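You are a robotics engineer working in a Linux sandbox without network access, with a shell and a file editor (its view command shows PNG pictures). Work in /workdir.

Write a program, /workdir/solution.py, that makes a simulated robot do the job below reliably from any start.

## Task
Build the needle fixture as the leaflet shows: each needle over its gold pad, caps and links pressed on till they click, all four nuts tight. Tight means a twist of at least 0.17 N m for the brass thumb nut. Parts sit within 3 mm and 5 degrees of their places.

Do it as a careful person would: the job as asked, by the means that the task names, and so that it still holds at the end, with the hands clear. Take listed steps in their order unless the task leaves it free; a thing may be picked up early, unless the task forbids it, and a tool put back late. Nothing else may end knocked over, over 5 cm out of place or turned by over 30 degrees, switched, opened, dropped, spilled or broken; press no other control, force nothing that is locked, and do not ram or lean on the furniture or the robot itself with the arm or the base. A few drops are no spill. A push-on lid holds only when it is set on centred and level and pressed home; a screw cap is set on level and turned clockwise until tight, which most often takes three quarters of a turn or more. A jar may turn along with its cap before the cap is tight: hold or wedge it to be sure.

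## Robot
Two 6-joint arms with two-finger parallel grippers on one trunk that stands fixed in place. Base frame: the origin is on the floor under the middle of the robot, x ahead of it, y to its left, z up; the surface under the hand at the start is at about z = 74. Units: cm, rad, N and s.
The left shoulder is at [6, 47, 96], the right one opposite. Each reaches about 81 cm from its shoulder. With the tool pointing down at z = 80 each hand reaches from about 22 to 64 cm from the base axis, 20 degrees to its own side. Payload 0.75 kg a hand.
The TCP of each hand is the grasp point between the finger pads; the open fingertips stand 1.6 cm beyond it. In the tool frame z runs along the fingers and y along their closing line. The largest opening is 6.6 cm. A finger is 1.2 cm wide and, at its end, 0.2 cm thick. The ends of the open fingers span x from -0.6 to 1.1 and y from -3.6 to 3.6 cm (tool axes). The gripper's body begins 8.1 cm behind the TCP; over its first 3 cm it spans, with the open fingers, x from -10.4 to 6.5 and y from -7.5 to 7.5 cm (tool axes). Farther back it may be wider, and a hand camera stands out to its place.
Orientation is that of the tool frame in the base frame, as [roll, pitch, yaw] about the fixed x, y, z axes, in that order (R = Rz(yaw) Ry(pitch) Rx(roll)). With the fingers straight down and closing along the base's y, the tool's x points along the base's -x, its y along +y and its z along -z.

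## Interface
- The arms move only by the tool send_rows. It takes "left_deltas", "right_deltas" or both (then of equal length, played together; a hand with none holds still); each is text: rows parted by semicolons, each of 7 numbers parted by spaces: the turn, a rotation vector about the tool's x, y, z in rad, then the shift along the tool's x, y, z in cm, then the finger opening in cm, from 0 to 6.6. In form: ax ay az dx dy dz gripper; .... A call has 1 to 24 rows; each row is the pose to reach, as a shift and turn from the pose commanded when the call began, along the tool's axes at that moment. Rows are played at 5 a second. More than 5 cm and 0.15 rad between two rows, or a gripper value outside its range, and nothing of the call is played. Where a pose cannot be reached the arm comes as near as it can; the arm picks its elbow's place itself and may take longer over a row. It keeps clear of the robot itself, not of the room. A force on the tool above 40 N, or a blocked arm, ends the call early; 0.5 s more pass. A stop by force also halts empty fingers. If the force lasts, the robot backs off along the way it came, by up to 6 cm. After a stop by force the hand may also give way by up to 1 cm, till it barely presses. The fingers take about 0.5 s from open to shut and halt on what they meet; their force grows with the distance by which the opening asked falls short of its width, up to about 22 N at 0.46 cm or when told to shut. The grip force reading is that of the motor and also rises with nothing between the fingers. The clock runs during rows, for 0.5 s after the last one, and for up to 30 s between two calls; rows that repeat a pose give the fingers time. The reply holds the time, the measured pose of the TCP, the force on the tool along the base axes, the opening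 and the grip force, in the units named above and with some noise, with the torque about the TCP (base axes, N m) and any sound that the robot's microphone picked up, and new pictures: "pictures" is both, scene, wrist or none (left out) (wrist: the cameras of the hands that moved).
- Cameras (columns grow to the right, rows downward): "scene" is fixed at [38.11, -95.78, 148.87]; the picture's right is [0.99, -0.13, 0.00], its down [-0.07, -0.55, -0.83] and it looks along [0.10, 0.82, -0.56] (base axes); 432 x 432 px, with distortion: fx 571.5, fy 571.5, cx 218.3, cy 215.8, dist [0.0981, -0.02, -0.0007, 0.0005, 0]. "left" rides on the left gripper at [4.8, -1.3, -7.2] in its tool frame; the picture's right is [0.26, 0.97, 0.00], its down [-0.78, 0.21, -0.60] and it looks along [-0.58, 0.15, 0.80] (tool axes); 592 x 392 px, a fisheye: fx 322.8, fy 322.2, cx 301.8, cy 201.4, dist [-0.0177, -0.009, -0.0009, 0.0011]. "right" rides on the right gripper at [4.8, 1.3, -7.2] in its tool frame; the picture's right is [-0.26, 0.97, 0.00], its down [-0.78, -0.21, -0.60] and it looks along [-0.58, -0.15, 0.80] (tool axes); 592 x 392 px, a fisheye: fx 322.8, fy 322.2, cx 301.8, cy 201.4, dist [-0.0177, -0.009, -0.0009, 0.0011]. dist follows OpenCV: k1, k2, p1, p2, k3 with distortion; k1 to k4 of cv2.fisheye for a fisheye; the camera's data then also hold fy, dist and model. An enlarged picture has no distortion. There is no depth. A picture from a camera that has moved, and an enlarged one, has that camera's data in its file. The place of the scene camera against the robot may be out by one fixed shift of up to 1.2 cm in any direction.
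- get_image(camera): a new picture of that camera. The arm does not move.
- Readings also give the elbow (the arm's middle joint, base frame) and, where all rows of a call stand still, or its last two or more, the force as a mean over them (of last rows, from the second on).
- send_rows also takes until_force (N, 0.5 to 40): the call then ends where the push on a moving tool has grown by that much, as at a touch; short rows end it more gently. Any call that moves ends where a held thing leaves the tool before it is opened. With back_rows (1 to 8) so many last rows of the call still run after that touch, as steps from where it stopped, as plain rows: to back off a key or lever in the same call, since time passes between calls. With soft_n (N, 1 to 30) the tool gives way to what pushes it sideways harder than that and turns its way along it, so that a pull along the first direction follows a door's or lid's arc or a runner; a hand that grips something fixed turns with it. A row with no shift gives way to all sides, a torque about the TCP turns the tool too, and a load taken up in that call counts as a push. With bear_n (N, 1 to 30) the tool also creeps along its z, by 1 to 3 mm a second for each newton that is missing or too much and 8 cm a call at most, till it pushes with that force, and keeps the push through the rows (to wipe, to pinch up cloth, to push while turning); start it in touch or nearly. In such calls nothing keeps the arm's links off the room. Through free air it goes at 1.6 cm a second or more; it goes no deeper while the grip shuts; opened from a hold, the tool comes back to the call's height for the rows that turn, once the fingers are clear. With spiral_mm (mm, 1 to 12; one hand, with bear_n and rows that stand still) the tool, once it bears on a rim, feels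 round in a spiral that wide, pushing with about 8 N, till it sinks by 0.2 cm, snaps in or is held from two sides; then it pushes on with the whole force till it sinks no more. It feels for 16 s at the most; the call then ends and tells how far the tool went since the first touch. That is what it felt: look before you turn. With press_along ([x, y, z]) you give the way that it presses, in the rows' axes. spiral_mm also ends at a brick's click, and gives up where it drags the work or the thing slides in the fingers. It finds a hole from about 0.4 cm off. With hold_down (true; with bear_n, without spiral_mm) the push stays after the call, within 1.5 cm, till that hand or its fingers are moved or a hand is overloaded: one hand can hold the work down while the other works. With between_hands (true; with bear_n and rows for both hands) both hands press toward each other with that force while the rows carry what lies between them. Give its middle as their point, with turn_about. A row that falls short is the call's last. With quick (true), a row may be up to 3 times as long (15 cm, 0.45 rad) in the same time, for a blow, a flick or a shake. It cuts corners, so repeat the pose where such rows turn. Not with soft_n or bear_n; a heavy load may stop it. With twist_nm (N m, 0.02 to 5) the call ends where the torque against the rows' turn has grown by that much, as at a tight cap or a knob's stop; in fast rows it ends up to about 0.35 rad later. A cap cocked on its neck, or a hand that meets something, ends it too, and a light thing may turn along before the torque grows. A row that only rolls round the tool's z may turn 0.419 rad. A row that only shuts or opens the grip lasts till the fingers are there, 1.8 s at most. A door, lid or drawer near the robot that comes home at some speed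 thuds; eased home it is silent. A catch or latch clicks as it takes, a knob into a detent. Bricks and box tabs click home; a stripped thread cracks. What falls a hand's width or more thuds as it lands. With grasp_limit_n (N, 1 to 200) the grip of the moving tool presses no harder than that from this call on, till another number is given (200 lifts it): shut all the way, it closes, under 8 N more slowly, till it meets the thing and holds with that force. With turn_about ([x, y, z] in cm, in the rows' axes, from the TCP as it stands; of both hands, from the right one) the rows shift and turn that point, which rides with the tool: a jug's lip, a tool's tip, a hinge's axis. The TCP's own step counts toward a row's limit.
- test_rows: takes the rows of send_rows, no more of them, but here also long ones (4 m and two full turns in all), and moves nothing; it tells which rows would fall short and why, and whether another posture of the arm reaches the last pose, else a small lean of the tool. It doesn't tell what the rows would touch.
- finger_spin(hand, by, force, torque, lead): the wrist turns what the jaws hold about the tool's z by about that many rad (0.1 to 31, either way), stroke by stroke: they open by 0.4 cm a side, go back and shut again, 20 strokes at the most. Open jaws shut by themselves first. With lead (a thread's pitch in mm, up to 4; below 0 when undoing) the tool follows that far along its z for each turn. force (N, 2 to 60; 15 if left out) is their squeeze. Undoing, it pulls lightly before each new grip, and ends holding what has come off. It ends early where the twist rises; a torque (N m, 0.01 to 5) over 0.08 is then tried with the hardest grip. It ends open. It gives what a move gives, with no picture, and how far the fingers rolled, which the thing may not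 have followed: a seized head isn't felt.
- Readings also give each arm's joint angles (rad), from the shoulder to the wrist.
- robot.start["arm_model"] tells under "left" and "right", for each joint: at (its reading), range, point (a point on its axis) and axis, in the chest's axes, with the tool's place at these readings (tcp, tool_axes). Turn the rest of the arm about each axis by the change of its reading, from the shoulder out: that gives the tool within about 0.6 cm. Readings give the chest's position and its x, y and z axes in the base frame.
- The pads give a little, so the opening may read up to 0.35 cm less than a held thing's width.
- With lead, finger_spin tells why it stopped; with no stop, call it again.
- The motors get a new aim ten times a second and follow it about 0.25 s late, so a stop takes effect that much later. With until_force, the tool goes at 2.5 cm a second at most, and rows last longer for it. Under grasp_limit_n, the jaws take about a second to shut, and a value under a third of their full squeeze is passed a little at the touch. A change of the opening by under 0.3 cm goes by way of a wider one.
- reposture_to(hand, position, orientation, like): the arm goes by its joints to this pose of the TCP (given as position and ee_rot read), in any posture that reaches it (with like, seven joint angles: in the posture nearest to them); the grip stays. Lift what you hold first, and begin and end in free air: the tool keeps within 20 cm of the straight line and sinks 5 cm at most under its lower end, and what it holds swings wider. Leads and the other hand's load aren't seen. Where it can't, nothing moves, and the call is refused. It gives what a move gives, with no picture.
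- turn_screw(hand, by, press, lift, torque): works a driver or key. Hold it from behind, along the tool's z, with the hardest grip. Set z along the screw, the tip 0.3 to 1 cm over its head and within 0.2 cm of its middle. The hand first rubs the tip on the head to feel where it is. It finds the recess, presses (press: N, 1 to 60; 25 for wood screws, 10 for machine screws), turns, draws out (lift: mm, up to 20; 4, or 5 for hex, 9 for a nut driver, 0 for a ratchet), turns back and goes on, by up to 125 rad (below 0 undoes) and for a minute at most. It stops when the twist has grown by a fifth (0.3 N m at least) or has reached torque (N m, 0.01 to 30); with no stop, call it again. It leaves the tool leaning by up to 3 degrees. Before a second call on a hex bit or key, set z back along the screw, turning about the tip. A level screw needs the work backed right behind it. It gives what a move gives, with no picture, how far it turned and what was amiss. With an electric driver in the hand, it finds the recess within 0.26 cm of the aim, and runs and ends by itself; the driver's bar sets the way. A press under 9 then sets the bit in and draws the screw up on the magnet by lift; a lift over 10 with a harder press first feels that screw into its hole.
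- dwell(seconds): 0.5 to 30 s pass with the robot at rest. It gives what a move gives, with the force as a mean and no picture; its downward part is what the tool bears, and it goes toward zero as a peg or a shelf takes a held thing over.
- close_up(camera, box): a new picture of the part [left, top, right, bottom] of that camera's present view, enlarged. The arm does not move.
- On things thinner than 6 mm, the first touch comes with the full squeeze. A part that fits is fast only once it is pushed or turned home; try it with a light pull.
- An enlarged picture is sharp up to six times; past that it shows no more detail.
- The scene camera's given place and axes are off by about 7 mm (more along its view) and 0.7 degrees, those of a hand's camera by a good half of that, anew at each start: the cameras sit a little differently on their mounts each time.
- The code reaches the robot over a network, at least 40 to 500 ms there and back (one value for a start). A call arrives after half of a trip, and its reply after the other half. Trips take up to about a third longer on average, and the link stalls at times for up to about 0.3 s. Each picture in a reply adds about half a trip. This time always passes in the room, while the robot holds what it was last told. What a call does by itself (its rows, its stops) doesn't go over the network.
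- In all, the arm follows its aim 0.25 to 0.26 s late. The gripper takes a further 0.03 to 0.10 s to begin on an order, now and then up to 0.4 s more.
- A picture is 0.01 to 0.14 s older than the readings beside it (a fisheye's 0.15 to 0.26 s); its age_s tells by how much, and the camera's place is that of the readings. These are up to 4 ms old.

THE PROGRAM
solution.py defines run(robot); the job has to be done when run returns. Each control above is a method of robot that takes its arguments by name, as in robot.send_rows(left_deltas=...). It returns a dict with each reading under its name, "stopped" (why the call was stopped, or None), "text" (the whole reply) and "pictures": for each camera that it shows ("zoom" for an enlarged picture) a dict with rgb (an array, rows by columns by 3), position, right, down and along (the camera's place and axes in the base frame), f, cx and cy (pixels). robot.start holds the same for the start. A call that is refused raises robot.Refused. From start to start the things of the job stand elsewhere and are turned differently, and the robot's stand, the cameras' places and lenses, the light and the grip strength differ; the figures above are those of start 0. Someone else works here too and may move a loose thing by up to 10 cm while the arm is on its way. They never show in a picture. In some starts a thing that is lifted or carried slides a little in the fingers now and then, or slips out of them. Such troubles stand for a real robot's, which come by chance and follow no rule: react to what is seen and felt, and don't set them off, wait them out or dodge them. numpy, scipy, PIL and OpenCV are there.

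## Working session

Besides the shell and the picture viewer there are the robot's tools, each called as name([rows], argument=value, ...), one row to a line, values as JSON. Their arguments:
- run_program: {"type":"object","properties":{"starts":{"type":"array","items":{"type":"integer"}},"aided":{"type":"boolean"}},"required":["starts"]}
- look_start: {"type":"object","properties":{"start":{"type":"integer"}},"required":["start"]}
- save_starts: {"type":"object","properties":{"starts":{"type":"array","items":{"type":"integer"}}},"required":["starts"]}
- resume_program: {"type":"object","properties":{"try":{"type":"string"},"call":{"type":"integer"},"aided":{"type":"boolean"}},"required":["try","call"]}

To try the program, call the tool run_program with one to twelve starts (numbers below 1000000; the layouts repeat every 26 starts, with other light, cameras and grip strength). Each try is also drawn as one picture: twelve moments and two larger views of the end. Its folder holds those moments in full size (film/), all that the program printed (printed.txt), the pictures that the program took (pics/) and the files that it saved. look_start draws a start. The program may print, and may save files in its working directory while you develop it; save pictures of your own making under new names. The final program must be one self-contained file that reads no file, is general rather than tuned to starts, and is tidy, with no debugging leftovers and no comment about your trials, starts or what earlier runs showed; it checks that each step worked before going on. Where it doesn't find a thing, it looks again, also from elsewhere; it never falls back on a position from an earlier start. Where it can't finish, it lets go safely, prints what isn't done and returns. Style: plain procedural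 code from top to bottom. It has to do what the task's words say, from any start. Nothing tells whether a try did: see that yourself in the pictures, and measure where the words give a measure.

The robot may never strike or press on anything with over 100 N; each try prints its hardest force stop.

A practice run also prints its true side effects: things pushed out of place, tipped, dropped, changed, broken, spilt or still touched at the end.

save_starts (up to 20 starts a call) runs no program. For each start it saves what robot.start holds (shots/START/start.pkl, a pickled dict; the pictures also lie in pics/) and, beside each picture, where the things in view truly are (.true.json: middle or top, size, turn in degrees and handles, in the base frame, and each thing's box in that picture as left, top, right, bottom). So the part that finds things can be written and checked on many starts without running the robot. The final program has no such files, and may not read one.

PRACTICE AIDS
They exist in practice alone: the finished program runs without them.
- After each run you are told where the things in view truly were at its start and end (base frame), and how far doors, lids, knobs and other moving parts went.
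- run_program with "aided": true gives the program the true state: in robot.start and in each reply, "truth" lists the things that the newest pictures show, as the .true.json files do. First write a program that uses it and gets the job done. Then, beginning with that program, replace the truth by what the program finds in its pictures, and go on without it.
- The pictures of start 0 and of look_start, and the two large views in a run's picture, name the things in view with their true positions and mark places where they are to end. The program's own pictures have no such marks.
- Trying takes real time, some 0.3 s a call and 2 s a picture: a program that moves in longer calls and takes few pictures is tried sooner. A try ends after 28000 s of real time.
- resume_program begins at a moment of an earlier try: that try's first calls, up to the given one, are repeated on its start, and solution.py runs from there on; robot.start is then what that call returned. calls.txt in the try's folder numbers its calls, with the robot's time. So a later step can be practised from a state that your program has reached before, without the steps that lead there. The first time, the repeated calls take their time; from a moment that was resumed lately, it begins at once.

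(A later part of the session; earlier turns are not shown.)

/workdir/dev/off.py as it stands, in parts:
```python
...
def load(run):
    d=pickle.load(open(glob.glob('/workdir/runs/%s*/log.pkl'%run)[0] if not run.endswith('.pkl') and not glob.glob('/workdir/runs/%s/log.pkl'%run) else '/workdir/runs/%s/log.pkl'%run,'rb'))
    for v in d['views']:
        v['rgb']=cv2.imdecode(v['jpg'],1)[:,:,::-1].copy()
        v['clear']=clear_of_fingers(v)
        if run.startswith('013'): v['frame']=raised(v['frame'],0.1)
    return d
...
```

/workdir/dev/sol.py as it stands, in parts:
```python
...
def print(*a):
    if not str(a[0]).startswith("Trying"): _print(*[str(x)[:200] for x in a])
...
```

```bash
cd /workdir; cat src/70_carry.py src/75_fit.py
```

```text
# ---------------------------------------------------------------- taking and setting down

def backed(tip, distance):
    return tip @ frame((0, 0, -distance))


def miss_of(arm, tip):
    return (tip - true_tip(arm))[:3, 3]


def set_grip(robot, arm, opening):
    """Opens or shuts the fingers gently, with the arm at rest."""
    for _ in range(3):
        near = max(opening, arm["width"] - 2.4, 0.0)
        grips = np.linspace(arm["width"], near, int(abs(near - arm["width"]) / 0.6) + 2)[1:].tolist() + [opening]
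        if not send(robot, arm, np.zeros((len(grips), 6)), np.clip(grips, 0, OPEN)):
            return
    raise RuntimeError("the fingers were stopped")


def vantage(arm, tip, back, shift):
    """A place behind tip from which the camera sees what lies there."""
    places = [tip @ frame((share * shift, 0, -back)) for share in (1, 0.5, 0)]
    return next((place for place in places if margin_of(arm, joints_for(arm, place)) > -0.05), places[-1])


def holding(arm):
    return arm["held"] is not None and arm["width"] > max(0.15, arm["held"]["grip"]["width"] - 0.7)


def held_part(arm):
    return dict(arm["held"], pose=true_tip(arm) @ arm["held"]["pose"])


def between_pads(grip, pose):
    """The pose nearest to this one that a part can have between the shut fingers."""
    nominal = inv(grip["frame"])[:3, :3]
    axes = np.array([[0, 1, 0], nominal @ grip["swivel"]])
    pitch, swivel = axes * (rot_vector(pose[:3, :3] @ nominal.T) @ np.linalg.pinv(axes))[:, None]
    touch = np.clip(apply(pose, grip["touch"]), [-9, -0.12, -9], [9, 0.12, 9])
    return frame(touch, rot(pitch) @ rot(swivel) @ nominal) @ frame(-grip["touch"])


def close_on(robot, arm, tip, grip):
    """Comes down along the fingers to tip and shuts them; backs off and tells if that went wrong."""
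    glide(robot, arm, backed(tip, 1.8), grip=grip["opening"])
    glide(robot, arm, shifted(tip, miss_of(arm, backed(tip, 1.8)) * [0.5, 0.5, 0]), 0.5)
    note("  at grip", (miss_of(arm, tip) @ tip[:3, :3]).round(2))  #D
    if miss_of(arm, tip) @ tip[:3, 2] < 0.45:
        set_grip(robot, arm, 0.0)
        note("  shut %.2f of %.2f" % (arm["width"], grip["width"]))  #D
        if max(0.15, grip["width"] - 0.55) < arm["width"] < grip["span"] + 0.35:
            return True
        set_grip(robot, arm, grip["opening"])
    glide(robot, arm, backed(true_tip(arm), 4.0))
    return False


def let_go(robot, arm, opening):
    arm["held"] = None
    set_grip(robot, arm, opening)
    glide(robot, arm, backed(true_tip(arm), 3.0), 1.0)


def take(robot, bench, arm, part, grip):
    """Looks at a part from over it, grips it and lifts it."""
    kind, shape, planned = part["kind"], SHAPES[part["kind"]], part["pose"] @ grip["approach"]
    TAG[0] = "take " + kind  #D
    note("take", kind, arm["side"], place_of(part).round(1), "lean %.0f" % np.degrees(np.pi - lean_of(planned)), "x %.1f w %.2f span %.2f cost %.1f" % (grip["touch"][0], grip["width"], grip["span"], grip["cost"]))  #D
    call_on(robot, bench, arm)
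    behind = apply(inv(grip["approach"]), body_of(shape))[:, 0].max()
    move_over(robot, arm, vantage(arm, planned, 8.0, max(0.0, behind - 2.5)), OPEN)
    view = dict(look_at(robot, arm, part, 1.8), least=0.6)
    loose = "arm" in kind or over_plate(bench["plate"], place_of(part))
    guesses = [shifted(part["pose"], [x, y, 0]) for x, y in ((0, 0), (0.7, 0), (-0.7, 0), (0, 0.7), (0, -0.7))]
    pose = make_out([view], kind, guesses, 0.3, *((0.1, 0.02) if loose else ()))
    merit = merit_of([view], kind, pose)
    LOG[view["n"]]["fit"] = (kind, pose)  #D
    note("  seen #%d %.2f" % (view["n"], merit), (place_of(dict(part, pose=pose)) - place_of(part)).round(2), np.degrees(rot_vector(pose[:3, :3] @ part["pose"][:3, :3].T)).round(1))  #D
    if merit < LIKELY - 0.04 or ("arm" in kind and wrong_way_up(view, shape, pose)):
        lose(bench, part)
        raise RuntimeError("the %s doesn't lie as it did" % kind)
    part["pose"] = pose
    tip = off_table(pose @ grip["approach"], grip)[0]
    glide(robot, arm, backed(tip, 6.0))
    if not close_on(robot, arm, tip, grip):
        part["failed"] = part.get("failed", []) + [tip]
        if len(part["failed"]) % 2 == 0:
            lose(bench, part)
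        raise RuntimeError("the fingers didn't get hold of the %s" % kind)
    held = between_pads(grip, inv(true_tip(arm)) @ pose)
    held[1, 3] -= apply(held, grip["touch"])[1]
    arm["held"] = {"kind": kind, "pose": held, "grip": grip}
    bench["parts"] = others_than(bench, part)
    glide(robot, arm, raised(true_tip(arm), 2.5), 1.0)
    if not holding(arm):
        raise RuntimeError("the %s slipped out" % kind)


def check_held(arm, view):
    """Measures where the held part sits in the fingers, and whether it has slid; gives the share of its edges that show."""
    if not holding(arm):
        raise RuntimeError("the %s slipped out" % arm["held"]["kind"])
    shape, before, grip = SHAPES[arm["held"]["kind"]], arm["held"]["pose"], arm["held"]["grip"]
    own = dict(seen_from(view, inv(arm["tip"])), least=0.25)
    cuts = cuts_around([own], shape, before, 1.0, np.clip(110 / radius_of(shape), 20, 45))
    axes = np.array([[0, 1, 0], before[:3, :3] @ grip["swivel"]])
    motions = np.r_[np.eye(6)[:3], np.c_[np.cross(axes, before[:3, :3] @ (middle_of(shape) - grip["touch"])), axes]]
    fits = []
    for slide, spread, doubt in SLIDES:
        search = np.array(spread)[:, None] * motions
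        rough = hunt(cuts, shape, shifted(before, [0, 0, slide]), search)
        pose = between_pads(grip, fit(cuts, shape, rough, rough, 2 * search))
        fits.append((rate(cuts, shape, pose)[0] - doubt, pose))
    share, pose = max(fits, key=lambda item: item[0])
    LOG[view["n"]]["fit"] = (arm["held"]["kind"], view["frame"] @ arm["tip"] @ pose)  #D
    note("  in hand #%d" % view["n"], np.array([f[0] for f in fits]).round(2), "w %.2f" % arm["width"], np.r_[(apply(pose, grip["touch"]) - apply(inv(grip["frame"]), grip["touch"])).round(2), np.degrees(rot_vector(pose[:3, :3] @ grip["frame"][:3, :3])).round(1)])  #D
    if share > 0.35:
        arm["held"]["pose"] = pose
    return share


def laying(arm, pose):
    """The fingertips' frame that lays the held part at pose, or as near to that as the hand may lean."""
    held = arm["held"]
    tip = pose @ inv(held["pose"])
    if tip[2, 2] < -0.59:
        return tip
    tip = pose @ held["grip"]["frame"]
    return raised(tip, TABLE - apply(tip @ held["pose"], body_of(SHAPES[held["kind"]]))[:, 2].min())


def set_down(robot, bench, arm):
    """Sets what the arm holds on a free place of the table, and tips it over there if it is to be righted."""
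    kind, grip = arm["held"]["kind"], arm["held"]["grip"]
    TAG[0] = "put " + kind  #D
    way = best_put(bench, arm, held_part(arm), np.array([grip]), np.zeros(1))
    pose = way[2]
    if pose is None:
        raise RuntimeError("no room to set the %s down" % kind)
    note("put", kind, pose[:3, 3].round(1), "lean %.0f cost %.1f" % (np.degrees(lean_of(pose)), way[0]))  #D
    move_over(robot, arm, raised(laying(arm, pose), 3.0))
    check_held(arm, look_at(robot, arm, held_part(arm), 1.0))
    tip = laying(arm, pose)
    glide(robot, arm, raised(tip, -0.05), 0.5)
    note("  down", miss_of(arm, tip).round(2))  #D
    if miss_of(arm, tip)[2] < -0.8:
        bench["reserved"] = bench["reserved"] | (heights(shapes_of([held_part(arm)])) > 0)
        raise RuntimeError("something lies where the %s was to go" % kind)
    part = {"kind": kind, "pose": shifted(pose, -miss_of(arm, tip) * [1, 1, 0])}
    bench["parts"].append(part)
    if lean_of(pose) > 0.2:
        lose(bench, part)
    if tipping(pose @ grip["frame"]):
        arm["held"] = None
        set_grip(robot, arm, grip["width"] + 0.5)
        glide(robot, arm, drawn_aside(tip), 0.3)
    else:
        let_go(robot, arm, min(grip["opening"], arm["width"] + 1.6))


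def free_hands(robot, bench):
    """Sets down what a hand still holds, or notes where it was lost."""
    for arm in bench["arms"]:
        if arm["held"]:
            set_grip(robot, arm, 0.0)
        if holding(arm):
            set_down(robot, bench, arm)
        elif arm["held"]:
            lose(bench, held_part(arm))
            arm["held"] = None


def relay(robot, bench, part):
    """Takes a part to a place from which it is easier to go on."""
    part = lying_on(bench, part) or part
    cost, arm, grip = relay_way(bench, part)
    note("relay cost %.1f" % cost)  #D
    if grip is None:
        lose(bench, part)
        raise RuntimeError("no way to move the %s" % part["kind"])
    take(robot, bench, arm, part, grip)
    set_down(robot, bench, arm)


# ---------------------------------------------------------------- fitting a part

def sight_base(robot, bench, arm, around):
    """A view of the base round a point, and the base's frame as that view shows it."""
    inward = (bench["plate"][:3, 3] - around) * [0.25, 0.25, 0]
    for radius, rough in ((6.0, False), (11.0, False), (11.0, True)):
        if not rough:
            view = look(robot, arm, np.r_[box_round(around, radius - 1.0), box_round(around + inward, radius)])
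        sight = sight_plate(view, bench["plate"], rough)
        if sight is not None:
            seen = view["frame"] @ inv(sight["frame"])
            note("  dots #%d %d" % (view["n"], sight["count"]), (apply(seen @ inv(bench["plate"]), around) - around).round(2), np.degrees(rot_vector(seen[:3, :3] @ bench["plate"][:3, :3].T)).round(1))  #D
            if lean_of(seen) < 0.06:
                bench["plate"] = bench["planned plate"] = flat_frame(seen[0, 3], seen[1, 3], PLATE_TOP, yaw_of(seen))
                return view, seen
    bench["base lost"] = True
    raise RuntimeError("the base isn't where it was")


def aim_at(robot, bench, arm, goal):
    """Sees the base and the held part in one picture; gives the fingertips' frame with the part at its goal."""
    view, seen = sight_base(robot, bench, arm, place_of(held_part(arm)))
    if check_held(arm, view) < 0.35:
        raise RuntimeError("the %s sits askew in the fingers" % arm["held"]["kind"])
    return seen @ goal @ inv(arm["held"]["pose"])


def settle(robot, arm, tip, offset):
    """Comes down on tip in stages, each making up for the miss of the last; gives the offset that it takes."""
    for _ in range(2):
        glide(robot, arm, raised(shifted(tip, offset), 1.0))
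        for height in (0.5, 0.0):
            glide(robot, arm, raised(shifted(tip, offset), height), 0.5)
            miss = miss_of(arm, tip) * [1, 1, 0]
            note("    settle", miss_of(arm, raised(tip, height)).round(2))  #D
            offset = np.clip(offset + 0.5 * miss, -0.4, 0.4)
        if np.linalg.norm(miss) < 0.1:
            break
    return offset


def wiggle(robot, arm, tip, size, turn):
    """Feels round tip in a spiral, pressing lightly."""
    path = []
    for t in np.linspace(0, 1, 21)[1:]:
        shift = size * np.sqrt(t) * np.array([np.cos(15 * t), np.sin(15 * t), 0]) * (t < 1)
        path.append(joints_for(arm, frame(tip[:3, 3] + shift, rot_z(turn * np.sin(3 * np.pi * t)) @ tip[:3, :3]), arm["q"]))
    follow(robot, arm, path)


def sink_to(robot, arm, tip, offset, height, feel):
    """Lowers the held part to a height over its goal, feeling round if asked; tells whether it got there."""
    glide(robot, arm, raised(shifted(tip, offset), height), 0.4)
    note("    sink to %.2f" % height, (-miss_of(arm, tip)).round(2), st(arm))  #D
    if -miss_of(arm, tip)[2] > height + 0.3 and feel:
        wiggle(robot, arm, raised(shifted(tip, offset), height), 0.3, 0.035 * (SHAPES[arm["held"]["kind"]]["period"] > 0))
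        note("    wiggled", (-miss_of(arm, tip)).round(2), st(arm))  #D
    return -miss_of(arm, tip)[2] < height + 0.3


def press(robot, arm, tip):
    """Presses straight down toward tip, harder and harder, till a click is heard."""
    for force in (8, 14, 19, 23, 27, 31):
        if not arm["clicked"]:
            q = joints_for(arm, shifted(tip, miss_of(arm, tip) * [0, 0, -1]), arm["q"])
            J = forward(arm, q)[1]
            way = np.sign(np.linalg.solve(J, [0, 0, -1, 0, 0, 0])) * [0, 1, 1, 0, 0, 0]
            play(robot, arm, [lead(arm, q, way) - J[2] * force / STIFFNESS] * 3)
            note("    press", force, (-miss_of(arm, tip)).round(2), st(arm))  #D
    play(robot, arm, [lead(arm, arm["q"], 0)] * 2)


def push_home(robot, arm, step, tip, offset, feel):
    """Takes the held part from over its place down into it; tells whether it went in."""
    kind, _, entry = step
    if kind == "nut":
        return sink_to(robot, arm, tip, offset, 0.45, False) or -miss_of(arm, tip)[2] < 0.9
    if kind == "board":
        sink_to(robot, arm, tip, offset, -0.2, False)
        wiggle(robot, arm, raised(shifted(tip, offset), -0.3), 0.4, 0.03)
        note("    wiggled", (-miss_of(arm, tip)).round(2), st(arm))  #D
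        return -miss_of(arm, tip)[2] < 0.2
    if not sink_to(robot, arm, tip, offset, entry - 0.6, feel):
        return False
    if kind in SNAPS:
        press(robot, arm, shifted(tip, miss_of(arm, tip) * [-0.5, -0.5, 0]))
        return True
    offset = (offset - miss_of(arm, tip) * [1, 1, 0]) / 2
    return all(sink_to(robot, arm, tip, offset, height, True) for height in (entry - 1.3, -0.05))


def insert(robot, bench, arm, step):
    """Puts the held part in its place, and leaves the fingers on it."""
    kind, goal, entry = step
    TAG[0] = "fit " + kind  #D
    costs = site_costs(bench, arm, step, np.array([arm["held"]["grip"]]), bench["plate"])[:, 0]
    if not np.isfinite(costs.min()):
        raise RuntimeError("the %s can't be fitted as it is held" % kind)
    goal = flat_frame(*goal) @ turns_of(kind)[costs.argmin()]
    move_over(robot, arm, lifted(bench["plate"] @ goal @ inv(arm["held"]["pose"])))
    tip, offset, pushes = aim_at(robot, bench, arm, goal), np.zeros(3), 0
    arm["clicked"] = False
    for attempt in range(6):
        offset = settle(robot, arm, raised(tip, entry + 0.45), offset)
        tip = aim_at(robot, bench, arm, goal)
        note("  off", (-miss_of(arm, tip)).round(2))  #D
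        if np.linalg.norm(miss_of(arm, tip)[:2]) < 0.12 + 0.03 * attempt:
            if push_home(robot, arm, step, tip, offset, pushes > 0):
                return tip
            pushes += 1
            glide(robot, arm, raised(true_tip(arm), entry + 1.0 + miss_of(arm, tip)[2]), 1.0)
    raise RuntimeError("the %s won't go in" % kind)


def roll_to(robot, arm, angle, grip, stride=0.41, **options):
    """Sets the grip, then rolls the wrist alone; gives the reason if that stopped early."""
    by = angle + arm["sign"] * arm["q"][5]
    count = int(abs(by) / stride) + 1
    steps = [np.r_[0, 0, 0, 0, 0, by * min(1, i / count)] for i in range(count + 2)]
    return send(robot, arm, steps, [grip] * len(steps), **options)


def grip_nut(robot, arm, point):
    """Brings the wrist's axis over a stud, the fingertips level with point, and shuts the fingers."""
    wrist = inv(step_frame(arm["errors"][6:12]) @ arm["mount"] @ arm["tip"])
    tip = hand_frame(point, yaw_of(true_tip(arm)) + np.pi) @ frame(wrist[:3, 2] * wrist[2, 3] / wrist[2, 2] - wrist[:3, 3])
    note("    regrip", (-miss_of(arm, tip)).round(2))  #D
    if np.linalg.norm(miss_of(arm, tip) * [1, 1, 0.7]) > 0.2:
        glide(robot, arm, tip, 0.5)
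        note("        ->", (-miss_of(arm, tip)).round(2))  #D
    play(robot, arm, [lead(arm, joints_for(arm, tip, arm["q"]), 0)] * 3, 0.0)
    return arm["width"] > 1.7


def stroke(robot, arm, stride, twist):
    """Turns the nut in the fingers as far as the wrist goes; tells whether the twist rose by that much first."""
    stopped = roll_to(robot, arm, 2.75, 0.0, stride, twist_nm=twist)
    note("    stroke %.2f q5 %.2f z %.2f" % (stride, arm["q"][5], true_tip(arm)[2, 3] - PLATE_TOP), st(arm))  #D
    return "torque" in (stopped or "")


def screw_down(robot, arm, point):
    """Turns the nut in the fingers down in quick strokes and tight in a slow one; tells whether it came tight."""
    stops = 0
    for _ in range(18):
        if stroke(robot, arm, 0.41, 0.1):
            stops += 1
            roll_to(robot, arm, 1.4, 3.3)
            roll_to(robot, arm, 1.4, 0.0)
            if stroke(robot, arm, 0.1, NUT_TWIST) or stops == 3:
                return True
        roll_to(robot, arm, -2.75, 3.3)
        if not grip_nut(robot, arm, point):
            return False
    return False


def in_place(robot, bench, arm, step):
    """Looks from above whether a part sits where it belongs; one that is seen beside its place is loose again."""
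    kind, goal, _ = step
    TAG[0] = "check " + kind  #D
    part = {"kind": kind, "pose": bench["plate"] @ flat_frame(*goal), "merit": 0.0}
    allowed = np.array([0.2, 0.14, 0.04]) + 0.03 * bench["refits"] if kind == "board" else np.array([0.25, 0.25, 0.06])
    for lean, roll in ((0.0, 0.0), (0.25, 0.3)):
        view_from(robot, arm, place_of(part), 19, 0.3, lean, 0.0, roll)
        view, seen = sight_base(robot, bench, arm, place_of(part))
        view["least"] = 0.5
        pose = make_out([view], kind, [seen @ flat_frame(*goal)], 0.15, 0.2 * (not bench["placed"]["fast"]))
        off, merit = frame_step(inv(seen @ flat_frame(*goal)) @ pose), merit_of([view], kind, pose)
        LOG[view["n"]]["fit"] = (kind, pose)  #D
        note("  check #%d %.2f" % (view["n"], merit), off[:3].round(2), np.degrees(off[3:]).round(1), truth_of(robot, kind))  #D
        if "arm" in kind and wrong_way_up(view, SHAPES[kind], pose):
            pose = rolled(pose, np.pi)
        elif merit > 0.4 and (np.abs(off[[0, 1, 5]]) < allowed).all():
            return True
        if merit > part["merit"]:
            part.update(pose=pose, merit=merit)
    if part["merit"] > LIKELY:
        bench["parts"].append(part)
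    else:
        lose(bench, part)
    return False


def press_on_top(robot, bench, arm, step):
    """Presses on a part that stands in its place with the shut fingertips; tells whether it clicked."""
    kind, goal, _ = step
    top = apply(bench["plate"] @ flat_frame(*goal), [0, 0, body_of(SHAPES[kind])[:, 2].max()])
    tip = hand_frame(top, heading_to(arm, top))
    arm["clicked"] = False
    move_over(robot, arm, raised(tip, 2.5), 0.0)
    settle(robot, arm, raised(tip, 0.9), np.zeros(3))
    press(robot, arm, tip)
    glide(robot, arm, raised(true_tip(arm), 3.0))
    return arm["clicked"]


def tighten_again(robot, bench, arm, step):
    """Takes hold of a nut that stands on its stud and screws it down; tells whether it came tight."""
    stud = apply(bench["plate"] @ flat_frame(*step[1]), [0, 0, 0.5])
    move_over(robot, arm, raised(hand_frame(stud, heading_to(arm, stud)), 3.0), 3.6)
    try:
        return grip_nut(robot, arm, stud) and screw_down(robot, arm, stud)
    finally:
        let_go(robot, arm, 3.3)


def secure(robot, bench):
    """Checks the part last put in, and presses or screws it home if it isn't yet."""
    step = kind, goal, _ = STEPS[len(bench["fitted"])]
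    placed = bench["placed"]
    arm = call_on(robot, bench, nearest_arm(bench, apply(bench["plate"], goal[:3])))
    if not (kind in SNAPS and placed["fast"]) and not in_place(robot, bench, arm, step):
        bench.update(placed=None, refits=bench["refits"] + 1)
        raise RuntimeError("the %s isn't in place" % kind)
    if placed["fast"] or placed["tries"] == 3:
        bench["fitted"].append({"kind": kind, "goal": flat_frame(*goal), "fast": placed["fast"]})
        bench.update(placed=None, refits=0)
        note("FITTED", kind, placed["fast"])  #D
    else:
        placed["tries"] += 1
        placed["fast"] = (tighten_again if kind == "nut" else press_on_top)(robot, bench, arm, step)


def fit_next(robot, bench):
    """Takes the leaflet's next part and fits it, or brings it to where that can be done."""
    step = kind, _, _ = STEPS[len(bench["fitted"])]
    parts = [part for part in bench["parts"] if part["kind"] == kind]
    if not parts:
        if not search(robot, bench, kind):
            raise LookupError("no %s is to be found" % kind)
        return
    cost, arm, grip, part = min([direct_way(bench, part, step) + (part,) for part in parts], key=lambda way: way[0])
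    note("direct %s %.1f" % (kind, cost))  #D
    if cost > 11 or lying_on(bench, part):
        relay(robot, bench, part)
        return
    take(robot, bench, arm, part, grip)
    tip = insert(robot, bench, arm, step)
    stud = apply(tip @ arm["held"]["pose"], [0, 0, 0.5])
    bench["placed"], arm["held"] = {"fast": False, "tries": 0}, None
    try:
        bench["placed"]["fast"] = screw_down(robot, arm, stud) if kind == "nut" else kind not in SNAPS or arm["clicked"]
    finally:
        let_go(robot, arm, min(grip["opening"], grip["width"] + 1.2))
```

```bash
cd /workdir; cat src/80_drag.py src/90_run.py dev/hook.py dev/build.sh dev/n.sh dev/off.py; (cd dev; python3 mock.py 5 > /tmp/mock5.txt 2>&1 &)
```

```text
# ---------------------------------------------------------------- bringing the base into reach

def upright_reach(arm, toward):
    """How far from its shoulder the arm can turn a nut."""
    heading, radii = heading_to(arm, toward), np.arange(45, 65, 0.1)
    tips = np.tile(hand_frame((0, 0, PLATE_TOP + 4.3), heading), (len(radii), 1, 1))
    tips[:, :2, 3] = arm["points"][1, :2] + radii[:, None] * [np.cos(heading), np.sin(heading)]
    return radii[margin_of(arm, rough_joints(arm, tips)) > 0.06].max()


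def out_of_reach(bench, plate):
    """By how much the worst of the base's places lies beyond the better arm's reach."""
    places = apply(plate, [(*at, 0) for at in STUDS + PINS + SOCKETS])[:, :2]
    return np.min([np.linalg.norm(places - arm["points"][1, :2], axis=1) - arm["reach"] for arm in bench["arms"]], axis=0).max()


def fits_from_afar(bench):
    """Whether the next part is one of the two wide ones, and a leaning hand can lay it on the base as that stands."""
    step = STEPS[len(bench["fitted"])]
    return step[0] in ("nest", "board") and any(fitting_costs(bench, arm, step, bench["plate"]).min() < 7 for arm in bench["arms"])


def dragged(plate, handle, shift):
    """The base's frame once a point of it is drawn on by a small shift; the rest trails behind."""
    at = apply(plate, handle)
    lever = (at - plate[:3, 3]) / np.linalg.norm(handle)
    return frame(at + shift, rot_z(np.cross(lever, shift)[2] / 18)) @ frame(-at) @ plate


def swept_by(plates):
    swept = np.zeros(MAP_SIZE, np.uint8)
    for plate in plates:
        cv2.fillConvexPoly(swept, np.transpose(cells_of(plate_corners(plate))[::-1]).astype(np.int32), 1)
    return swept > 0


def handle_for(bench, arm):
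    """The frame and the grips of the corner socket on the arm's side, or of the link once that covers it."""
    for part in bench["fitted"]:
        if "link" in part["kind"] and part["goal"][1, 3] * arm["sign"] > 0:
            return part["goal"], grips_for(part["kind"])
    return flat_frame(*SOCKETS[0 if arm["sign"] > 0 else -1], 0), grips_for("socket")


def room_round(bench, handle, parts):
    """The obstacles round a handle, without the handle itself."""
    base = {"solids": [solid for solid in BASE["solids"] if solid[:2] != tuple(handle[:2, 3])]}
    fitted = on_base(dict(bench, fitted=[part for part in bench["fitted"] if part["goal"] is not handle]), bench["plate"])[1:]
    return obstacles([(base, bench["plate"])] + fitted + shapes_of(parts), bench["clutter"])


def pull_costs(arm, handle, grips, plates, layers):
    """For each grip its cost, least with a finger behind the handle, and through how many of the frames it can pull."""
    tips = np.tile(plates[0] @ handle @ grips["frame"], (len(plates), 1, 1, 1))
    shifts = ((np.array(plates) - plates[0]) @ handle)[:, :3, 3]
    tips[..., :3, 3] += shifts[:, None]
    counts = np.cumprod(margin_of(arm, rough_joints(arm, tips)) > 0.03, axis=0).sum(axis=0)
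    across = 1 - np.abs(tips[0, :, :3, 1] @ shifts[1])
    costs = hand_costs(arm, tips[0], grips, layers) + grips["cost"] + 5 * across + 2 * (counts < len(plates))
    return np.where(counts >= min(6, len(plates)), costs, np.inf), counts


def plan_drag(bench):
    """The best straight pull on a corner of the base: its cost, the arm and the base's frames on the way."""
    passable = bench["free"].astype(np.uint8)
    passable[max(0, bench["front edge"] - int(3.0 / CELL)):bench["front edge"]] = 1
    room = cv2.distanceTransform(passable, cv2.DIST_L2, 5) * CELL
    footprints = [heights(shapes_of([part])) > 0 for part in bench["parts"]]
    ways = [(np.inf, None, None)]
    for arm in bench["arms"]:
        handle, grips = handle_for(bench, arm)
        layers = room_round(bench, handle, [])
        for angle in np.radians(np.arange(-10, 100, 4)):
            plates, way = [bench["plate"]], np.array([-np.cos(angle), arm["sign"] * np.sin(angle), 0])
            while len(plates) < 36 and out_of_reach(bench, plates[-1]) > -1.2:
                plates.append(dragged(plates[-1], handle[:3, 3], way))
            effort = pull_costs(arm, handle, grips, plates, layers)[0].min()
            while out_of_reach(bench, plates[-1]) < -0.3:
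                fresh = swept_by(plates) & ~swept_by(plates[:1])
                near = widened(fresh, 1.0) > 0
                turn = abs(yaw_of(inv(bench["first plate"]) @ plates[-1]))
                cost = (effort + 0.15 * len(plates) + 4 * max(0.0, 1.2 + out_of_reach(bench, plates[-1]))
                        + 40 * max(0.0, turn - 0.35) + sum((near & footprint).any() for footprint in footprints)
                        + 5 * max(0.0, 1.5 - room[fresh].min()) + 3 * CELL ** 2 * (room[fresh] == 0).sum())
                ways.append((cost, arm, plates))
                plates = plates[:-1]
    return min(ways, key=lambda way: way[0])


def find_base(robot, bench, arm, guess):
    """Finds the base anew, near guess first."""
    TAG[0] = "base"  #D
    call_on(robot, bench, arm)
    if not any(locate_base(robot, bench, arm, guess + shift) for shift in ([0, 0, 0], [0, -15, 0], [0, 15, 0])):
        raise LookupError("the base is not to be found")
    bench.update({"planned plate": bench["plate"], "base lost": False})


def bring_base(robot, bench):
    """Clears one part out of the base's way or, once the way is clear, draws the base into reach."""
    cost, arm, plates = plan_drag(bench)
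    if not np.isfinite(cost):
        raise LookupError("the base can't be brought into reach")
    bench["planned plate"], bench["reserved"] = plates[-1], widened(swept_by(plates), 1.0) > 0
    in_way = [part for part in bench["parts"] if (bench["reserved"] & (heights(shapes_of([part])) > 0)).any()]
    note("drag plan %.1f" % cost, arm["side"], len(plates), plates[-1][:2, 3].round(1), "%.0f" % np.degrees(yaw_of(plates[-1])), [part["kind"] for part in in_way])  #D
    if in_way:
        relay(robot, bench, max(in_way, key=lambda part: radius_of(SHAPES[part["kind"]])))
        return
    TAG[0] = "drag"  #D
    handle, grips = handle_for(bench, arm)
    costs, counts = pull_costs(arm, handle, grips, plates, room_round(bench, handle, bench["parts"]))
    if not np.isfinite(costs.min()):
        corner = (plates[0] @ handle)[:3, 3]
        relay(robot, bench, min(bench["parts"], key=lambda part: np.linalg.norm(place_of(part) - corner)))
        return
    grip, plates = grips[costs.argmin()], plates[:counts[costs.argmin()]]
    note("  pull", len(plates), "cost %.1f" % costs.min(), "lean %.0f" % np.degrees(np.pi - lean_of(grip["frame"])), "along %.2f" % abs((plates[0] @ handle @ grip["frame"])[:3, 1] @ ((plates[1] - plates[0]) @ handle)[:3, 3]))  #D
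    call_on(robot, bench, arm)
    move_over(robot, arm, vantage(arm, plates[0] @ handle @ grip["frame"], 8.0, 0.0), OPEN)
    _, seen = sight_base(robot, bench, arm, apply(plates[0], handle[:3, 3] * [0.6, 0.7, 0]))
    if np.linalg.norm(((seen - plates[0]) @ handle)[:3, 3]) > 1.5:
        return
    if not close_on(robot, arm, bench["plate"] @ handle @ grip["frame"], grip):
        raise RuntimeError("the fingers didn't get hold of the base")
    end = shifted(true_tip(arm), ((plates[-1] - plates[0]) @ handle)[:3, 3] - [0, 0, 0.3])
    bench["base lost"] = True
    try:
        glide(robot, arm, shifted(blend(true_tip(arm), end, 0.1), [0, 0, -0.25]), 0.7)
        for lag in (0.0, 1.0):
            glide(robot, arm, shifted(end, lag * miss_of(arm, end) * [1, 1, 0]), 0.7)
            note("  dragged", miss_of(arm, end).round(2), st(arm))  #D
        glide(robot, arm, true_tip(arm))
    finally:
        bench["plate"] = shifted(plates[-1], -miss_of(arm, end) * [1, 1, 0])
        bench["reserved"] = np.zeros(MAP_SIZE, bool)
        let_go(robot, arm, grip["opening"])
    find_base(robot, bench, arm, bench["plate"][:3, 3])
    calibrate(robot, bench, arm, True, 3)
    note("base at", bench["plate"][:2, 3].round(1), "%.0f" % np.degrees(yaw_of(bench["plate"])), "out %.1f" % out_of_reach(bench, bench["plate"]))  #D


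# ---------------------------------------------------------------- the job

def get_ready(robot, bench):
    """Measures the fingers and the arms, finds the base and takes stock of the parts."""
    arms = bench["arms"]
    measured = [measure_fingers(arm, start_view(robot, arm)) for arm in arms]
    plate = find_plate([start_view(robot, arm) for arm in arms])
    for arm in arms:
        take_command(robot, arm, joints_for(arm, home_of(arm)))
    ahead = np.array([50.0, 0.0, PLATE_TOP]) if plate is None else plate[:3, 3]
    for arm, done in zip(arms, measured):
        for turn in (0.0, 0.4, -0.4):
            if not done and view_from(robot, call_on(robot, bench, arm), ahead + [-8, 16 * arm["sign"], 0], 22, 0.4, 0, turn):
                done = measure_fingers(arm, look(robot, arm))
                note("fingers again", done)  #D
    find_base(robot, bench, arms[0], ahead)
    for arm in arms:
        views = calibrate(robot, bench, call_on(robot, bench, arm), arm is arms[0], 7)
        note("calibrated", arm["side"], len(views), bench["plate"][:2, 3].round(1))  #D
        if len(views) < 3:
            raise LookupError("the %s camera doesn't make out the base" % arm["side"])
        arm["table"] = table_colour(views, bench["plate"])
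    bench["first plate"] = bench["plate"].copy()
    survey(robot, bench, apply(bench["plate"], np.c_[SURVEY, np.zeros(len(SURVEY))]), SHAPES)
    note("stock", *["%s:%.2f" % (part["kind"].replace(" ", "_"), part["merit"]) for part in bench["parts"]])  #D
    for kind in SHAPES:
        if lacking(bench, kind):
            search(robot, bench, kind)
    snapshot(bench)  #D


def go_on(robot, bench):
    """Does the one thing that is most pressing."""
    free_hands(robot, bench)
    if bench["base lost"]:
        find_base(robot, bench, nearest_arm(bench, bench["plate"][:3, 3]), bench["plate"][:3, 3])
    elif bench["lost"]:
        search(robot, bench, bench["lost"].pop())
    elif out_of_reach(bench, bench["plate"]) > (0.6 if len(bench["fitted"]) > 2 else 0.0) and not fits_from_afar(bench):
        bring_base(robot, bench)
    elif bench["placed"]:
        secure(robot, bench)
    else:
        fit_next(robot, bench)


def build(robot, bench):
    """Goes through the leaflet, trying again after each mishap as long as there is progress."""
    idle = 0
    while len(bench["fitted"]) < len(STEPS) and idle < (30 if len(bench["fitted"]) > 2 else 50):
        done = len(bench["fitted"])
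        checkpoint(bench)  #D
        try:
            go_on(robot, bench)
        except (RuntimeError, robot.Refused) as trouble:
            print("Trying again:", trouble)
            note("TROUBLE", trouble)  #D
        idle = 0 if len(bench["fitted"]) > done else idle + 1


def stand_clear(robot, bench):
    """Lets go of whatever is held and takes both hands away."""
    for _ in range(3):
        try:
            free_hands(robot, bench)
            send_home(robot, bench["arms"])
            return
        except (RuntimeError, robot.Refused) as trouble:
            print("Trying again:", trouble)


def run(robot):
    cv2.setNumThreads(1)
    bench = {
        "arms": [new_arm(robot, side) for side in ("right", "left")],
        "parts": [], "fitted": [], "lost": [], "last seen": {}, "placed": None, "refits": 0,
        "free": np.zeros(MAP_SIZE, bool), "reserved": np.zeros(MAP_SIZE, bool),
        "solid": np.ones((len(LEVELS), MAP_SIZE[0] // 2, MAP_SIZE[1] // 2), bool),
    }
    BENCH.append(bench)  #D
    for arm in bench["arms"]:
        take_reply(arm, robot.start)
    try:
        get_ready(robot, bench)
        build(robot, bench)
    except (LookupError, RuntimeError, robot.Refused) as trouble:
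        print("Stopped:", trouble)
        note("STOPPED", traceback.format_exc())  #D
    stand_clear(robot, bench)
    left = [part["kind"] + " (in place, but not felt to be fast)" for part in bench["fitted"] if not part["fast"]]
    left += [kind for kind, _, _ in STEPS[len(bench["fitted"]):]]
    print("Not done: " + ", ".join(left) if left else "The fixture is built.")


import resource, pickle, time, traceback, copy
np.set_printoptions(precision=2, suppress=True, linewidth=250)
LOG = []
TAG = [""]
TIMES = {}
NOTES = []
BENCH = []
SPY = []
SNAP = {}
T0 = time.time()
class Spy:
    def __init__(self, robot):
        self._r = robot; self.start = robot.start; self.Refused = robot.Refused; self.last = robot.start; self.calls = 0
    def __getattr__(self, name):
        f = getattr(self._r, name)
        def g(**k):
            if time.time() - T0 > LIMIT[0]: raise TimeoutError("time")
            t = time.time(); r = f(**k); self.last = r; self.calls += 1
            e = TIMES.setdefault(name, [0, 0.0]); e[0] += 1; e[1] += time.time() - t
            for l in r["text"].split("\n"):
                if l.startswith("heard"): note("   ", l)
            return r
        return g
LIMIT = [7000]
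def note(*a):
    NOTES.append("%4d %4d " % (SPY[0].calls if SPY else 0, time.time() - T0) + " ".join(str(x) for x in a))
SENT = []
_send = send
def send(robot, arm, steps, grips, **o):
    aim = arm["aim"] @ step_frame(np.array(steps[-1], float)); r = _send(robot, arm, steps, grips, **o); s = arm["side"]
    SENT.append(dict(call=robot.calls, side=s, tag=TAG[0], q=arm["q"], cmd=read_joints(arm, aim, arm["q"]), tip=true_tip(arm), w=arm["width"], stopped=r,
                     F=np.r_[arm["reply"][s + "_contact_force"], arm["reply"][s + "_moment"]]))
    return r
_print = print
def print(*a):
    if not str(a[0]).startswith("Trying"): _print(*[str(x)[:200] for x in a])
_look = look
def look(robot, arm, *a, **k):
    view = _look(robot, arm, *a, **k)
    rec = {x: y for x, y in view.items() if x not in ("smooth", "rgb", "clear")}
    rec.update(jpg=cv2.imencode(".jpg", view["rgb"][:, :, ::-1], [cv2.IMWRITE_JPEG_QUALITY, 93])[1], side=arm["side"], tag=TAG[0], n=len(LOG),
               truth=robot.last.get("truth"), call=robot.calls, held=copy.deepcopy(arm["held"]), plate=np.array(BENCH[0].get("plate", np.eye(4))))
    view["n"] = len(LOG)
    LOG.append(rec)
    return view
_look_down = look_down
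def look_down(robot, arm, target, turn=0.0):
    view = _look_down(robot, arm, target, turn)
    if view is not None: LOG[-1]["target"] = target
    return view
NAME={'board nest':'nest','red test board':'board','steel pillar':'pillar','white retaining cap':'cap','brass thumb nut':'nut'}
def kind_of(n): return NAME.get(n,n.replace('needle ','').replace('supply ',''))
def truth_of(robot, kind):
    th = robot.last.get("truth") or []
    b = [t for t in th if t["name"] == "fixture base"]
    if not b: return ""
    P = inv(flat_frame(b[0]["centre"][0], b[0]["centre"][1], 75.1, np.radians(b[0]["yaw"] + 90)))
    out = [apply(P, t["centre"]).round(2) for t in th if kind_of(t["name"]) == kind]
    return "truth " + " ".join(str(c) for c in out if abs(c[0]) < 9 and abs(c[1]) < 11)
def st(arm):
    r = arm["reply"]; s = arm["side"]
    return "w %.2f F %s Mz %.2f %s" % (arm["width"], np.array(r[s + "_contact_force"]).round(0), r[s + "_moment"][2], (r["stopped"] or "")[:60])
def plain(bench):
    return copy.deepcopy(dict(bench, arms=[{k: v for k, v in a.items() if k != "reply"} for a in bench["arms"]]))
import zlib
def checkpoint(bench):
    if SPY: SNAP[SPY[0].calls] = zlib.compress(pickle.dumps(plain(bench)), 3)
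def snapshot(bench):
    SNAP["ready"] = plain(bench)
_run = run
def run(robot):
    robot = Spy(robot); SPY.append(robot)
    try:
        _run(robot)
    except Exception:
        note("CRASH", traceback.format_exc()); print("CRASH", traceback.format_exc()[-400:])
    print("troubles", sum("TROUBLE" in n for n in NOTES), "cpu", round(time.process_time()), "wall", round(time.time() - T0), "MB", resource.getrusage(0).ru_maxrss // 1024)
    open("notes.txt", "w").write("\n".join(NOTES) + "\n")
    pickle.dump(dict(views=LOG, bench=plain(BENCH[0]), snap=SNAP, sent=SENT, truth=robot.start.get("truth")), open("log.pkl", "wb"))
#!/bin/bash
# usage: build.sh [final | dev files]
cd /workdir
cat src/*.py dev/hook.py > dev/sol.py
if [ "$1" = final ]; then cat src/*.py | grep -v '#D$' > solution.py; else cat src/*.py dev/hook.py $(for f in "$@"; do echo dev/$f; done) > solution.py; fi
python3 -m py_compile solution.py && python3 -m pyflakes solution.py 2>/dev/null; wc -l solution.py
#!/bin/bash
# n.sh run/start from to [filter-out]
awk -v a=$2 -v b=$3 '$1>=a && $1<=b' /workdir/runs/${1/\//_start}/notes.txt | grep -v -E "${4:-^$}" | sed -E 's/^ *([0-9]+) +[0-9]+/\1/; s/  +/ /g; s/\[ /[/g; s/ \]/]/g; s/stopped in row//; s/\(the readings.*//; s/; the commanded pose.*//' | cut -c1-${W:-150}
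import sys, pickle, time, glob, json
sys.path.insert(0,'/workdir/dev')
import os
os.environ["OPENBLAS_NUM_THREADS"]="1"
from sol import *
cv2.setNumThreads(1)
from vis import show, plot, scatter
np.set_printoptions(precision=3, suppress=True, linewidth=170)
def load(run):
    d=pickle.load(open(glob.glob('/workdir/runs/%s*/log.pkl'%run)[0] if not run.endswith('.pkl') and not glob.glob('/workdir/runs/%s/log.pkl'%run) else '/workdir/runs/%s/log.pkl'%run,'rb'))
    for v in d['views']:
        v['rgb']=cv2.imdecode(v['jpg'],1)[:,:,::-1].copy()
        v['clear']=clear_of_fingers(v)
        if run.startswith('013'): v['frame']=raised(v['frame'],0.1)
    return d
def sm(v):
    if 'smooth' not in v: v['smooth']=cv2.GaussianBlur(v['rgb'].astype(np.float32),(0,0),0.8)
    return v
def dots_on(v,P,col=(255,0,255),im=None,r=1):
    im=v['rgb'].copy() if im is None else im
    for u in project(v,np.asarray(P)[:,:3]):
        if abs(u).max()<5000: cv2.circle(im,(int(u[0]*16),int(u[1]*16)),int(r*16),col,-1,cv2.LINE_AA,4)
    return im
def label(im,t):
    im=im.copy(); cv2.putText(im,str(t),(3,14),0,0.5,(0,0,0),3); cv2.putText(im,str(t),(3,14),0,0.5,(255,255,0),1); return im
```

```bash
cd /workdir; W=170 dev/n.sh 021/7 0 140 | head -50; echo; W=170 dev/n.sh 021/17 0 320 | head -70; cat /tmp/mock5.txt
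```

```text
19 calibrated right 7 [56.1 -2.8]
34 calibrated left 7 [56.1 -2.8]
70 inspect black link 0.62 -> 0.69 [40.5 8.6 75.5] lean 0
70 blotch 0.02 up 0.83
70 blotch 0.03 up 0.71
74 blotch 0.02 up 0.88
74 blotch 0.12 up -0.78
74 blotch 0.02 up -0.97
74 blotch 0.02 up -0.88
74 blotch 0.10 up 0.72
74 blotch 0.02 up 0.95
74 inspect red arm 0.80 -> 0.85 [65.6 24.9 74.5] lean 9
74 blotch 0.03 up 0.91
74 blotch 0.04 up 0.89
78 blotch 0.01 up 0.92
78 blotch 0.01 up -0.92
78 inspect yellow arm 0.81 -> 0.76 [49.1 23.2 74.5] lean 10
78 blotch 0.14 up 0.83
78 blotch 0.10 up 0.77
78 blotch 0.07 up 1.00
78 blotch 0.08 up 0.95
78 blotch 0.15 up 0.83
78 blotch 0.10 up 0.77
78 blotch 0.07 up 0.90
78 blotch 0.03 up 0.92
78 blotch 0.07 up 1.00
78 blotch 0.09 up 0.95
78 blotch 0.27 up 0.93
82 blotch 0.05 up 0.89
82 blotch 0.11 up 0.84
82 blotch 0.03 up -0.82
82 blotch 0.16 up -0.89
82 inspect green arm 0.44 -> 0.47 [47.3 3.2 74.6] lean 88
82 blotch 0.02 up 0.88
82 blotch 0.00 up 0.92
82 blotch 0.02 up 0.97
82 blotch 0.03 up 0.82
82 blotch 0.01 up 0.84
82 blotch 0.02 up 0.84
82 blotch 0.17 up 0.76
82 blotch 0.07 up 0.88
86 blotch 0.02 up 0.89
86 blotch 0.10 up 0.90
86 blotch 0.02 up -0.88
86 blotch 0.10 up -1.00
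86 inspect black arm 0.63 -> 0.72 [53.1 14.9 76.] lean 1
86 stock nest:0.69 board:0.72 cap:0.75 cap:0.73 pillar:0.88 pillar:0.82 pillar:0.80 pillar:0.78 nut:0.83 nut:0.82 nut:0.81 nut:0.76 red_link:0.83 black_link:0.69 red_arm:
86 search green arm 13
115 blotch 0.03 up 0.99
115 blotch 0.02 up 0.90

19 calibrated right 7 [50.7 -17.]
34 calibrated left 7 [50.7 -17.]
73 inspect nut 0.42 -> 0.37 [40.8 -10.7 74.9] lean 180
77 inspect black link 0.65 -> 0.63 [39.3 -28.8 75.5] lean 0
77 blotch 0.02 up 0.87
77 blotch 0.02 up 0.75
84 blotch 0.03 up 0.87
84 blotch 0.02 up 0.78
84 blotch 0.03 up -0.87
84 blotch 0.02 up -0.77
84 inspect red arm 0.81 -> 0.78 [55.3 7.3 74.5] lean 9
84 blotch 0.01 up 0.95
84 blotch 0.01 up 0.80
91 blotch 0.01 up 0.79
91 blotch 0.02 up 0.79
91 blotch 0.05 up -0.71
91 blotch 0.01 up -0.79
91 blotch 0.02 up -0.79
91 blotch 0.05 up 0.70
91 inspect yellow arm 0.81 -> 0.86 [38.1 -11.5 74.5] lean 10
91 blotch 0.02 up 0.83
95 blotch 0.01 up 0.85
95 blotch 0.05 up 0.96
95 blotch 0.01 up -0.85
95 blotch 0.04 up -0.97
95 blotch 0.07 up -0.72
95 inspect green arm 0.77 -> 0.80 [56.2 -0. 75.9] lean 0
95 blotch 0.29 up 0.83
95 blotch 0.20 up 0.80
95 blotch 0.06 up 0.99
95 blotch 0.07 up 0.93
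95 blotch 0.27 up 0.93
95 blotch 0.09 up 0.85
95 blotch 0.17 up 0.99
95 blotch 0.34 up 0.94
102 blotch 0.16 up 0.93
102 blotch 0.06 up 0.85
102 blotch 0.16 up -0.94
102 blotch 0.06 up -0.84
102 inspect black arm 0.60 -> 0.49 [52.8 4.1 75.5] lean 7
102 blotch 0.10 up 1.00
102 blotch 0.20 up 0.94
102 blotch 0.10 up 0.87
102 blotch 0.11 up 0.73
102 blotch 0.07 up 0.97
102 blotch 0.07 up 1.00
102 blotch 0.18 up 0.95
102 blotch 0.17 up 0.99
102 blotch 0.05 up 0.99
102 blotch 0.14 up 0.97
102 blotch 0.10 up 0.77
102 blotch 0.11 up 0.87
102 blotch 0.11 up 0.74
102 blotch 0.04 up 0.99
102 blotch 0.42 up 0.98
102 blotch 0.12 up 1.00
102 blotch 0.23 up 0.94
102 blotch 0.40 up 0.96
109 blotch 0.02 up 0.74
109 blotch 0.11 up 0.79
109 blotch 0.03 up -0.74
109 blotch 0.09 up -0.77
109 inspect black arm 0.55 -> 0.24 [42.4 -14.4 73.8] lean 6
113 blotch 0.08 up 0.83
113 blotch 0.34 up 1.00
113 blotch 0.11 up -0.84
113 blotch 0.34 up -1.00
113 inspect black arm 0.47 -> 0.18 [54.5 -42.7 75.9] lean 148
117 blotch 0.06 up 0.81
117 blotch 0.05 up 1.00
== 5
fitted 18 sim time 1591 calls 665
cpu 116
```

```bash
cd /workdir; W=170 dev/n.sh 021/7 80 400 blotch| head -30; echo; W=170 dev/n.sh 021/17 100 320 blotch | head -50; cat dev/s1.py; cd dev; python3 - <<'E'
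from off import *
for r in ('021_start7','021_start17'):
    d=pickle.load(open('/workdir/runs/%s/log.pkl'%r,'rb'))
    print(r,[(v['n'],v['call'],v['tag'][:4]) for v in d['views'] if v['tag']=='inspect'][:60])
    for t in d['truth']:
        if 'arm' in t['name']: print(t['name'],t['centre'],t.get('yaw'),t.get('size'))
E
```

```text
82 inspect green arm 0.44 -> 0.47 [47.3 3.2 74.6] lean 88
86 inspect black arm 0.63 -> 0.72 [53.1 14.9 76.] lean 1
86 stock nest:0.69 board:0.72 cap:0.75 cap:0.73 pillar:0.88 pillar:0.82 pillar:0.80 pillar:0.78 nut:0.83 nut:0.82 nut:0.81 nut:0.76 red_link:0.83 black_link:0.69 red_arm:
86 search green arm 13
122 inspect green arm 0.38 -> 0.32 [50.4 7.6 76.] lean 35
122 search green arm 13
158 inspect green arm 0.40 -> 0.47 [47.3 3.1 74.6] lean 89
158 take red arm left [65.6 24.9 74.5] lean 26 w 1.79 cost 5.0
161 seen #69 0.89 [-0.08 0.07 0.] [0. 0.1 0.]
164 at grip [-0.09 0.05 0.22]
165 shut 1.59 of 1.79
168 DROP red arm [33.4 10.7 84.]
169 put red arm [33.3 11.1 74.1] lean 9 cost 26.5
171 in hand #70 [0.39 0.49 0.38 0.55] w 6.58 [-1.38 -0.01 1.21 -0.5 13.1 0.9]
172 down [-0. -0.05 0.36]
174 STATE red arm [36. 8.6 74.6] lean 9 truth [36.1 9.1 75.1] tilt 180
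178 RESULT red arm upright after 0 merit 0.86 lean 177 truth [36.1 9.1 75.1] tilt 180
178 take pillar right [59.7 -23.7 75.2] lean 9 w 1.58 cost 0.0
183 seen #73 0.87 [0.09 0.15 -0.] [-0. 0. 0.]
186 at grip [0.04 -0.03 -0.04]
187 shut 1.43 of 1.58
190 DROP pillar [32.5 4.8 84.]
191 put pillar [32.2 6.2 74.] lean 0 cost 27.6
193 in hand #74 [0.04 0.03 -0. -0.01] w 6.60 [0.22 -0.12 -0.03 0. 0. -0.]
194 down [0.11 0.07 0.13]
196 STATE pillar [32.1 6.2 75.2] lean 0 truth [38.4 9. 74.7] tilt 90
203 RESULT pillar upright after 0 merit 0.22 lean 90 truth [38.4 9. 74.7] tilt 90
203 take nut right [44. -29.7 74.9] lean 0 w 2.38 cost 0.0
208 seen #77 0.80 [0.05 0.06 -0.] [-0. 0. -0.]
211 at grip [0.06 0.03 0.03]

102 inspect black arm 0.60 -> 0.49 [52.8 4.1 75.5] lean 7
109 inspect black arm 0.55 -> 0.24 [42.4 -14.4 73.8] lean 6
113 inspect black arm 0.47 -> 0.18 [54.5 -42.7 75.9] lean 148
117 inspect black arm 0.41 -> 0.18 [55. -42.7 74.6] lean 32
121 inspect black arm 0.40 -> 0.19 [55. -42.7 75.1] lean 33
121 stock nest:0.73 board:0.92 cap:0.83 cap:0.82 pillar:0.89 pillar:0.88 pillar:0.86 pillar:0.78 nut:0.83 nut:0.81 nut:0.81 red_link:0.69 black_link:0.63 red_arm:0.78 yel
121 search nut 13
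153 search nut 13
185 search black arm 13
224 inspect black arm 0.48 -> 0.49 [52.8 4.1 75.5] lean 7
228 inspect black arm 0.48 -> 0.48 [52.7 4.1 75.6] lean 6
232 inspect black arm 0.40 -> 0.43 [52.8 1.7 77.] lean 177
236 inspect black arm 0.38 -> 0.26 [29.3 17.8 74.9] lean 76
236 search black arm 13
278 inspect black arm 0.58 -> 0.49 [52.7 4.1 75.6] lean 6
282 inspect black arm 0.58 -> 0.50 [52.8 4.1 75.5] lean 7
286 inspect black arm 0.52 -> 0.44 [52.8 1.7 77.] lean 176
290 inspect black arm 0.44 -> 0.43 [52.8 1.6 77.2] lean 179
297 inspect black arm 0.39 -> 0.38 [42.9 -14.2 74.7] lean 169
297 take yellow arm right [38.1 -11.5 74.5] lean 4 w 1.79 cost 0.0
299 seen #119 0.83 [-0.03 -0.01 0.02] [-0.2 -0.2 0.1]
302 at grip [0.09 -0.05 0.07]
303 shut 1.71 of 1.79
305 DROP yellow arm [38.3 -9.7 84.]
306 put yellow arm [40.2 -12.5 74.1] lean 9 cost 0.8
308 in hand #120 [0.06 0.04 0.02 0.04] w 6.59 [0.46 -0.12 0.06 -1.7 0.1 -11.5]
309 down [-0.39 -0.02 -0.4]
311 STATE yellow arm [37.4 -12.5 74.5] lean 9 truth [38.4 -13. 74.5] tilt 10
315 RESULT yellow arm upright after 0 merit 0.31 lean 9 truth [38.4 -13. 74.5] tilt 10
315 take pillar right [46.8 -41.2 75.2] lean 0 w 1.58 cost 0.0
317 seen #123 0.83 [0.03 0.07 0.] [0. -0. -0.]
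320 at grip [0. -0.1 0.11]
from off import *
# usage: s1.py size cols run:n,n,n run:tag ...
size,cols=int(sys.argv[1]),int(sys.argv[2]); ims=[]
for arg in sys.argv[3:]:
    run,sel=arg.split(':')[:2]; raw=arg.count(':')>1
    d=pickle.load(open('/workdir/runs/%s/log.pkl'%run.replace('/','_start'),'rb'))
    for v in d['views']:
        if (sel[0].isdigit() and str(v['n']) in sel.split(',')) or (not sel[0].isdigit() and sel in v['tag']):
            v['rgb']=cv2.imdecode(v['jpg'],1)[:,:,::-1].copy(); im=v['rgb']
            if 'fit' in v:
                k,T=v['fit']
                if raw:
                    c=cut_out(dict(v,clear=np.ones(im.shape[:2],np.float32)),apply(T,middle_of(SHAPES[k])),radius_of(SHAPES[k])+float(arg.split(':')[2]),size/2/(radius_of(SHAPES[k])+float(arg.split(':')[2])))
                    c['rgb']=c['rgb'].clip(0,255).astype(np.uint8); v=dict(v,**c); v.pop('model',0); v.pop('fy',0)
                im=dots_on(v,edges_from(SHAPES[k],T,v['frame'][:3,3]),r=1.0)
            ims.append(label(cv2.resize(im,(size,size*im.shape[0]//im.shape[1]),interpolation=cv2.INTER_AREA),'%s %d %s'%(run,v['n'],v['tag'])))
show(ims,cols)
021_start7 [(29, 68, 'insp'), (30, 70, 'insp'), (31, 72, 'insp'), (32, 74, 'insp'), (33, 76, 'insp'), (34, 78, 'insp'), (35, 80, 'insp'), (36, 82, 'insp'), (37, 84, 'insp'), (38, 86, 'insp'), (52, 120, 'insp'), 
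red needle arm [64.6, 26.3, 74.5] -168.0 [1.8, 9.0, 2.1]
yellow needle arm [48.2, 24.4, 74.5] -79.0 [1.8, 7.9, 2.1]
green needle arm [46.5, 4.4, 74.6] 95.0 [1.8, 7.9, 2.1]
black needle arm [52.2, 16.3, 75.9] 0.0 [1.8, 9.0, 2.1]
021_start17 [(29, 71, 'insp'), (30, 73, 'insp'), (31, 75, 'insp'), (32, 77, 'insp'), (33, 82, 'insp'), (34, 84, 'insp'), (35, 89, 'insp'), (36, 91, 'insp'), (37, 93, 'insp'), (38, 95, 'insp'), (39, 100, 'insp'), 
red needle arm [55.0, 7.8, 74.5] -85.0 [1.8, 9.0, 2.1]
yellow needle arm [37.9, -11.1, 74.5] -78.0 [1.8, 7.9, 2.1]
green needle arm [55.8, 0.6, 75.9] -1.0 [1.8, 7.9, 2.1]
black needle arm [48.8, -0.7, 75.1] 172.0 [1.8, 9.0, 2.1]
```

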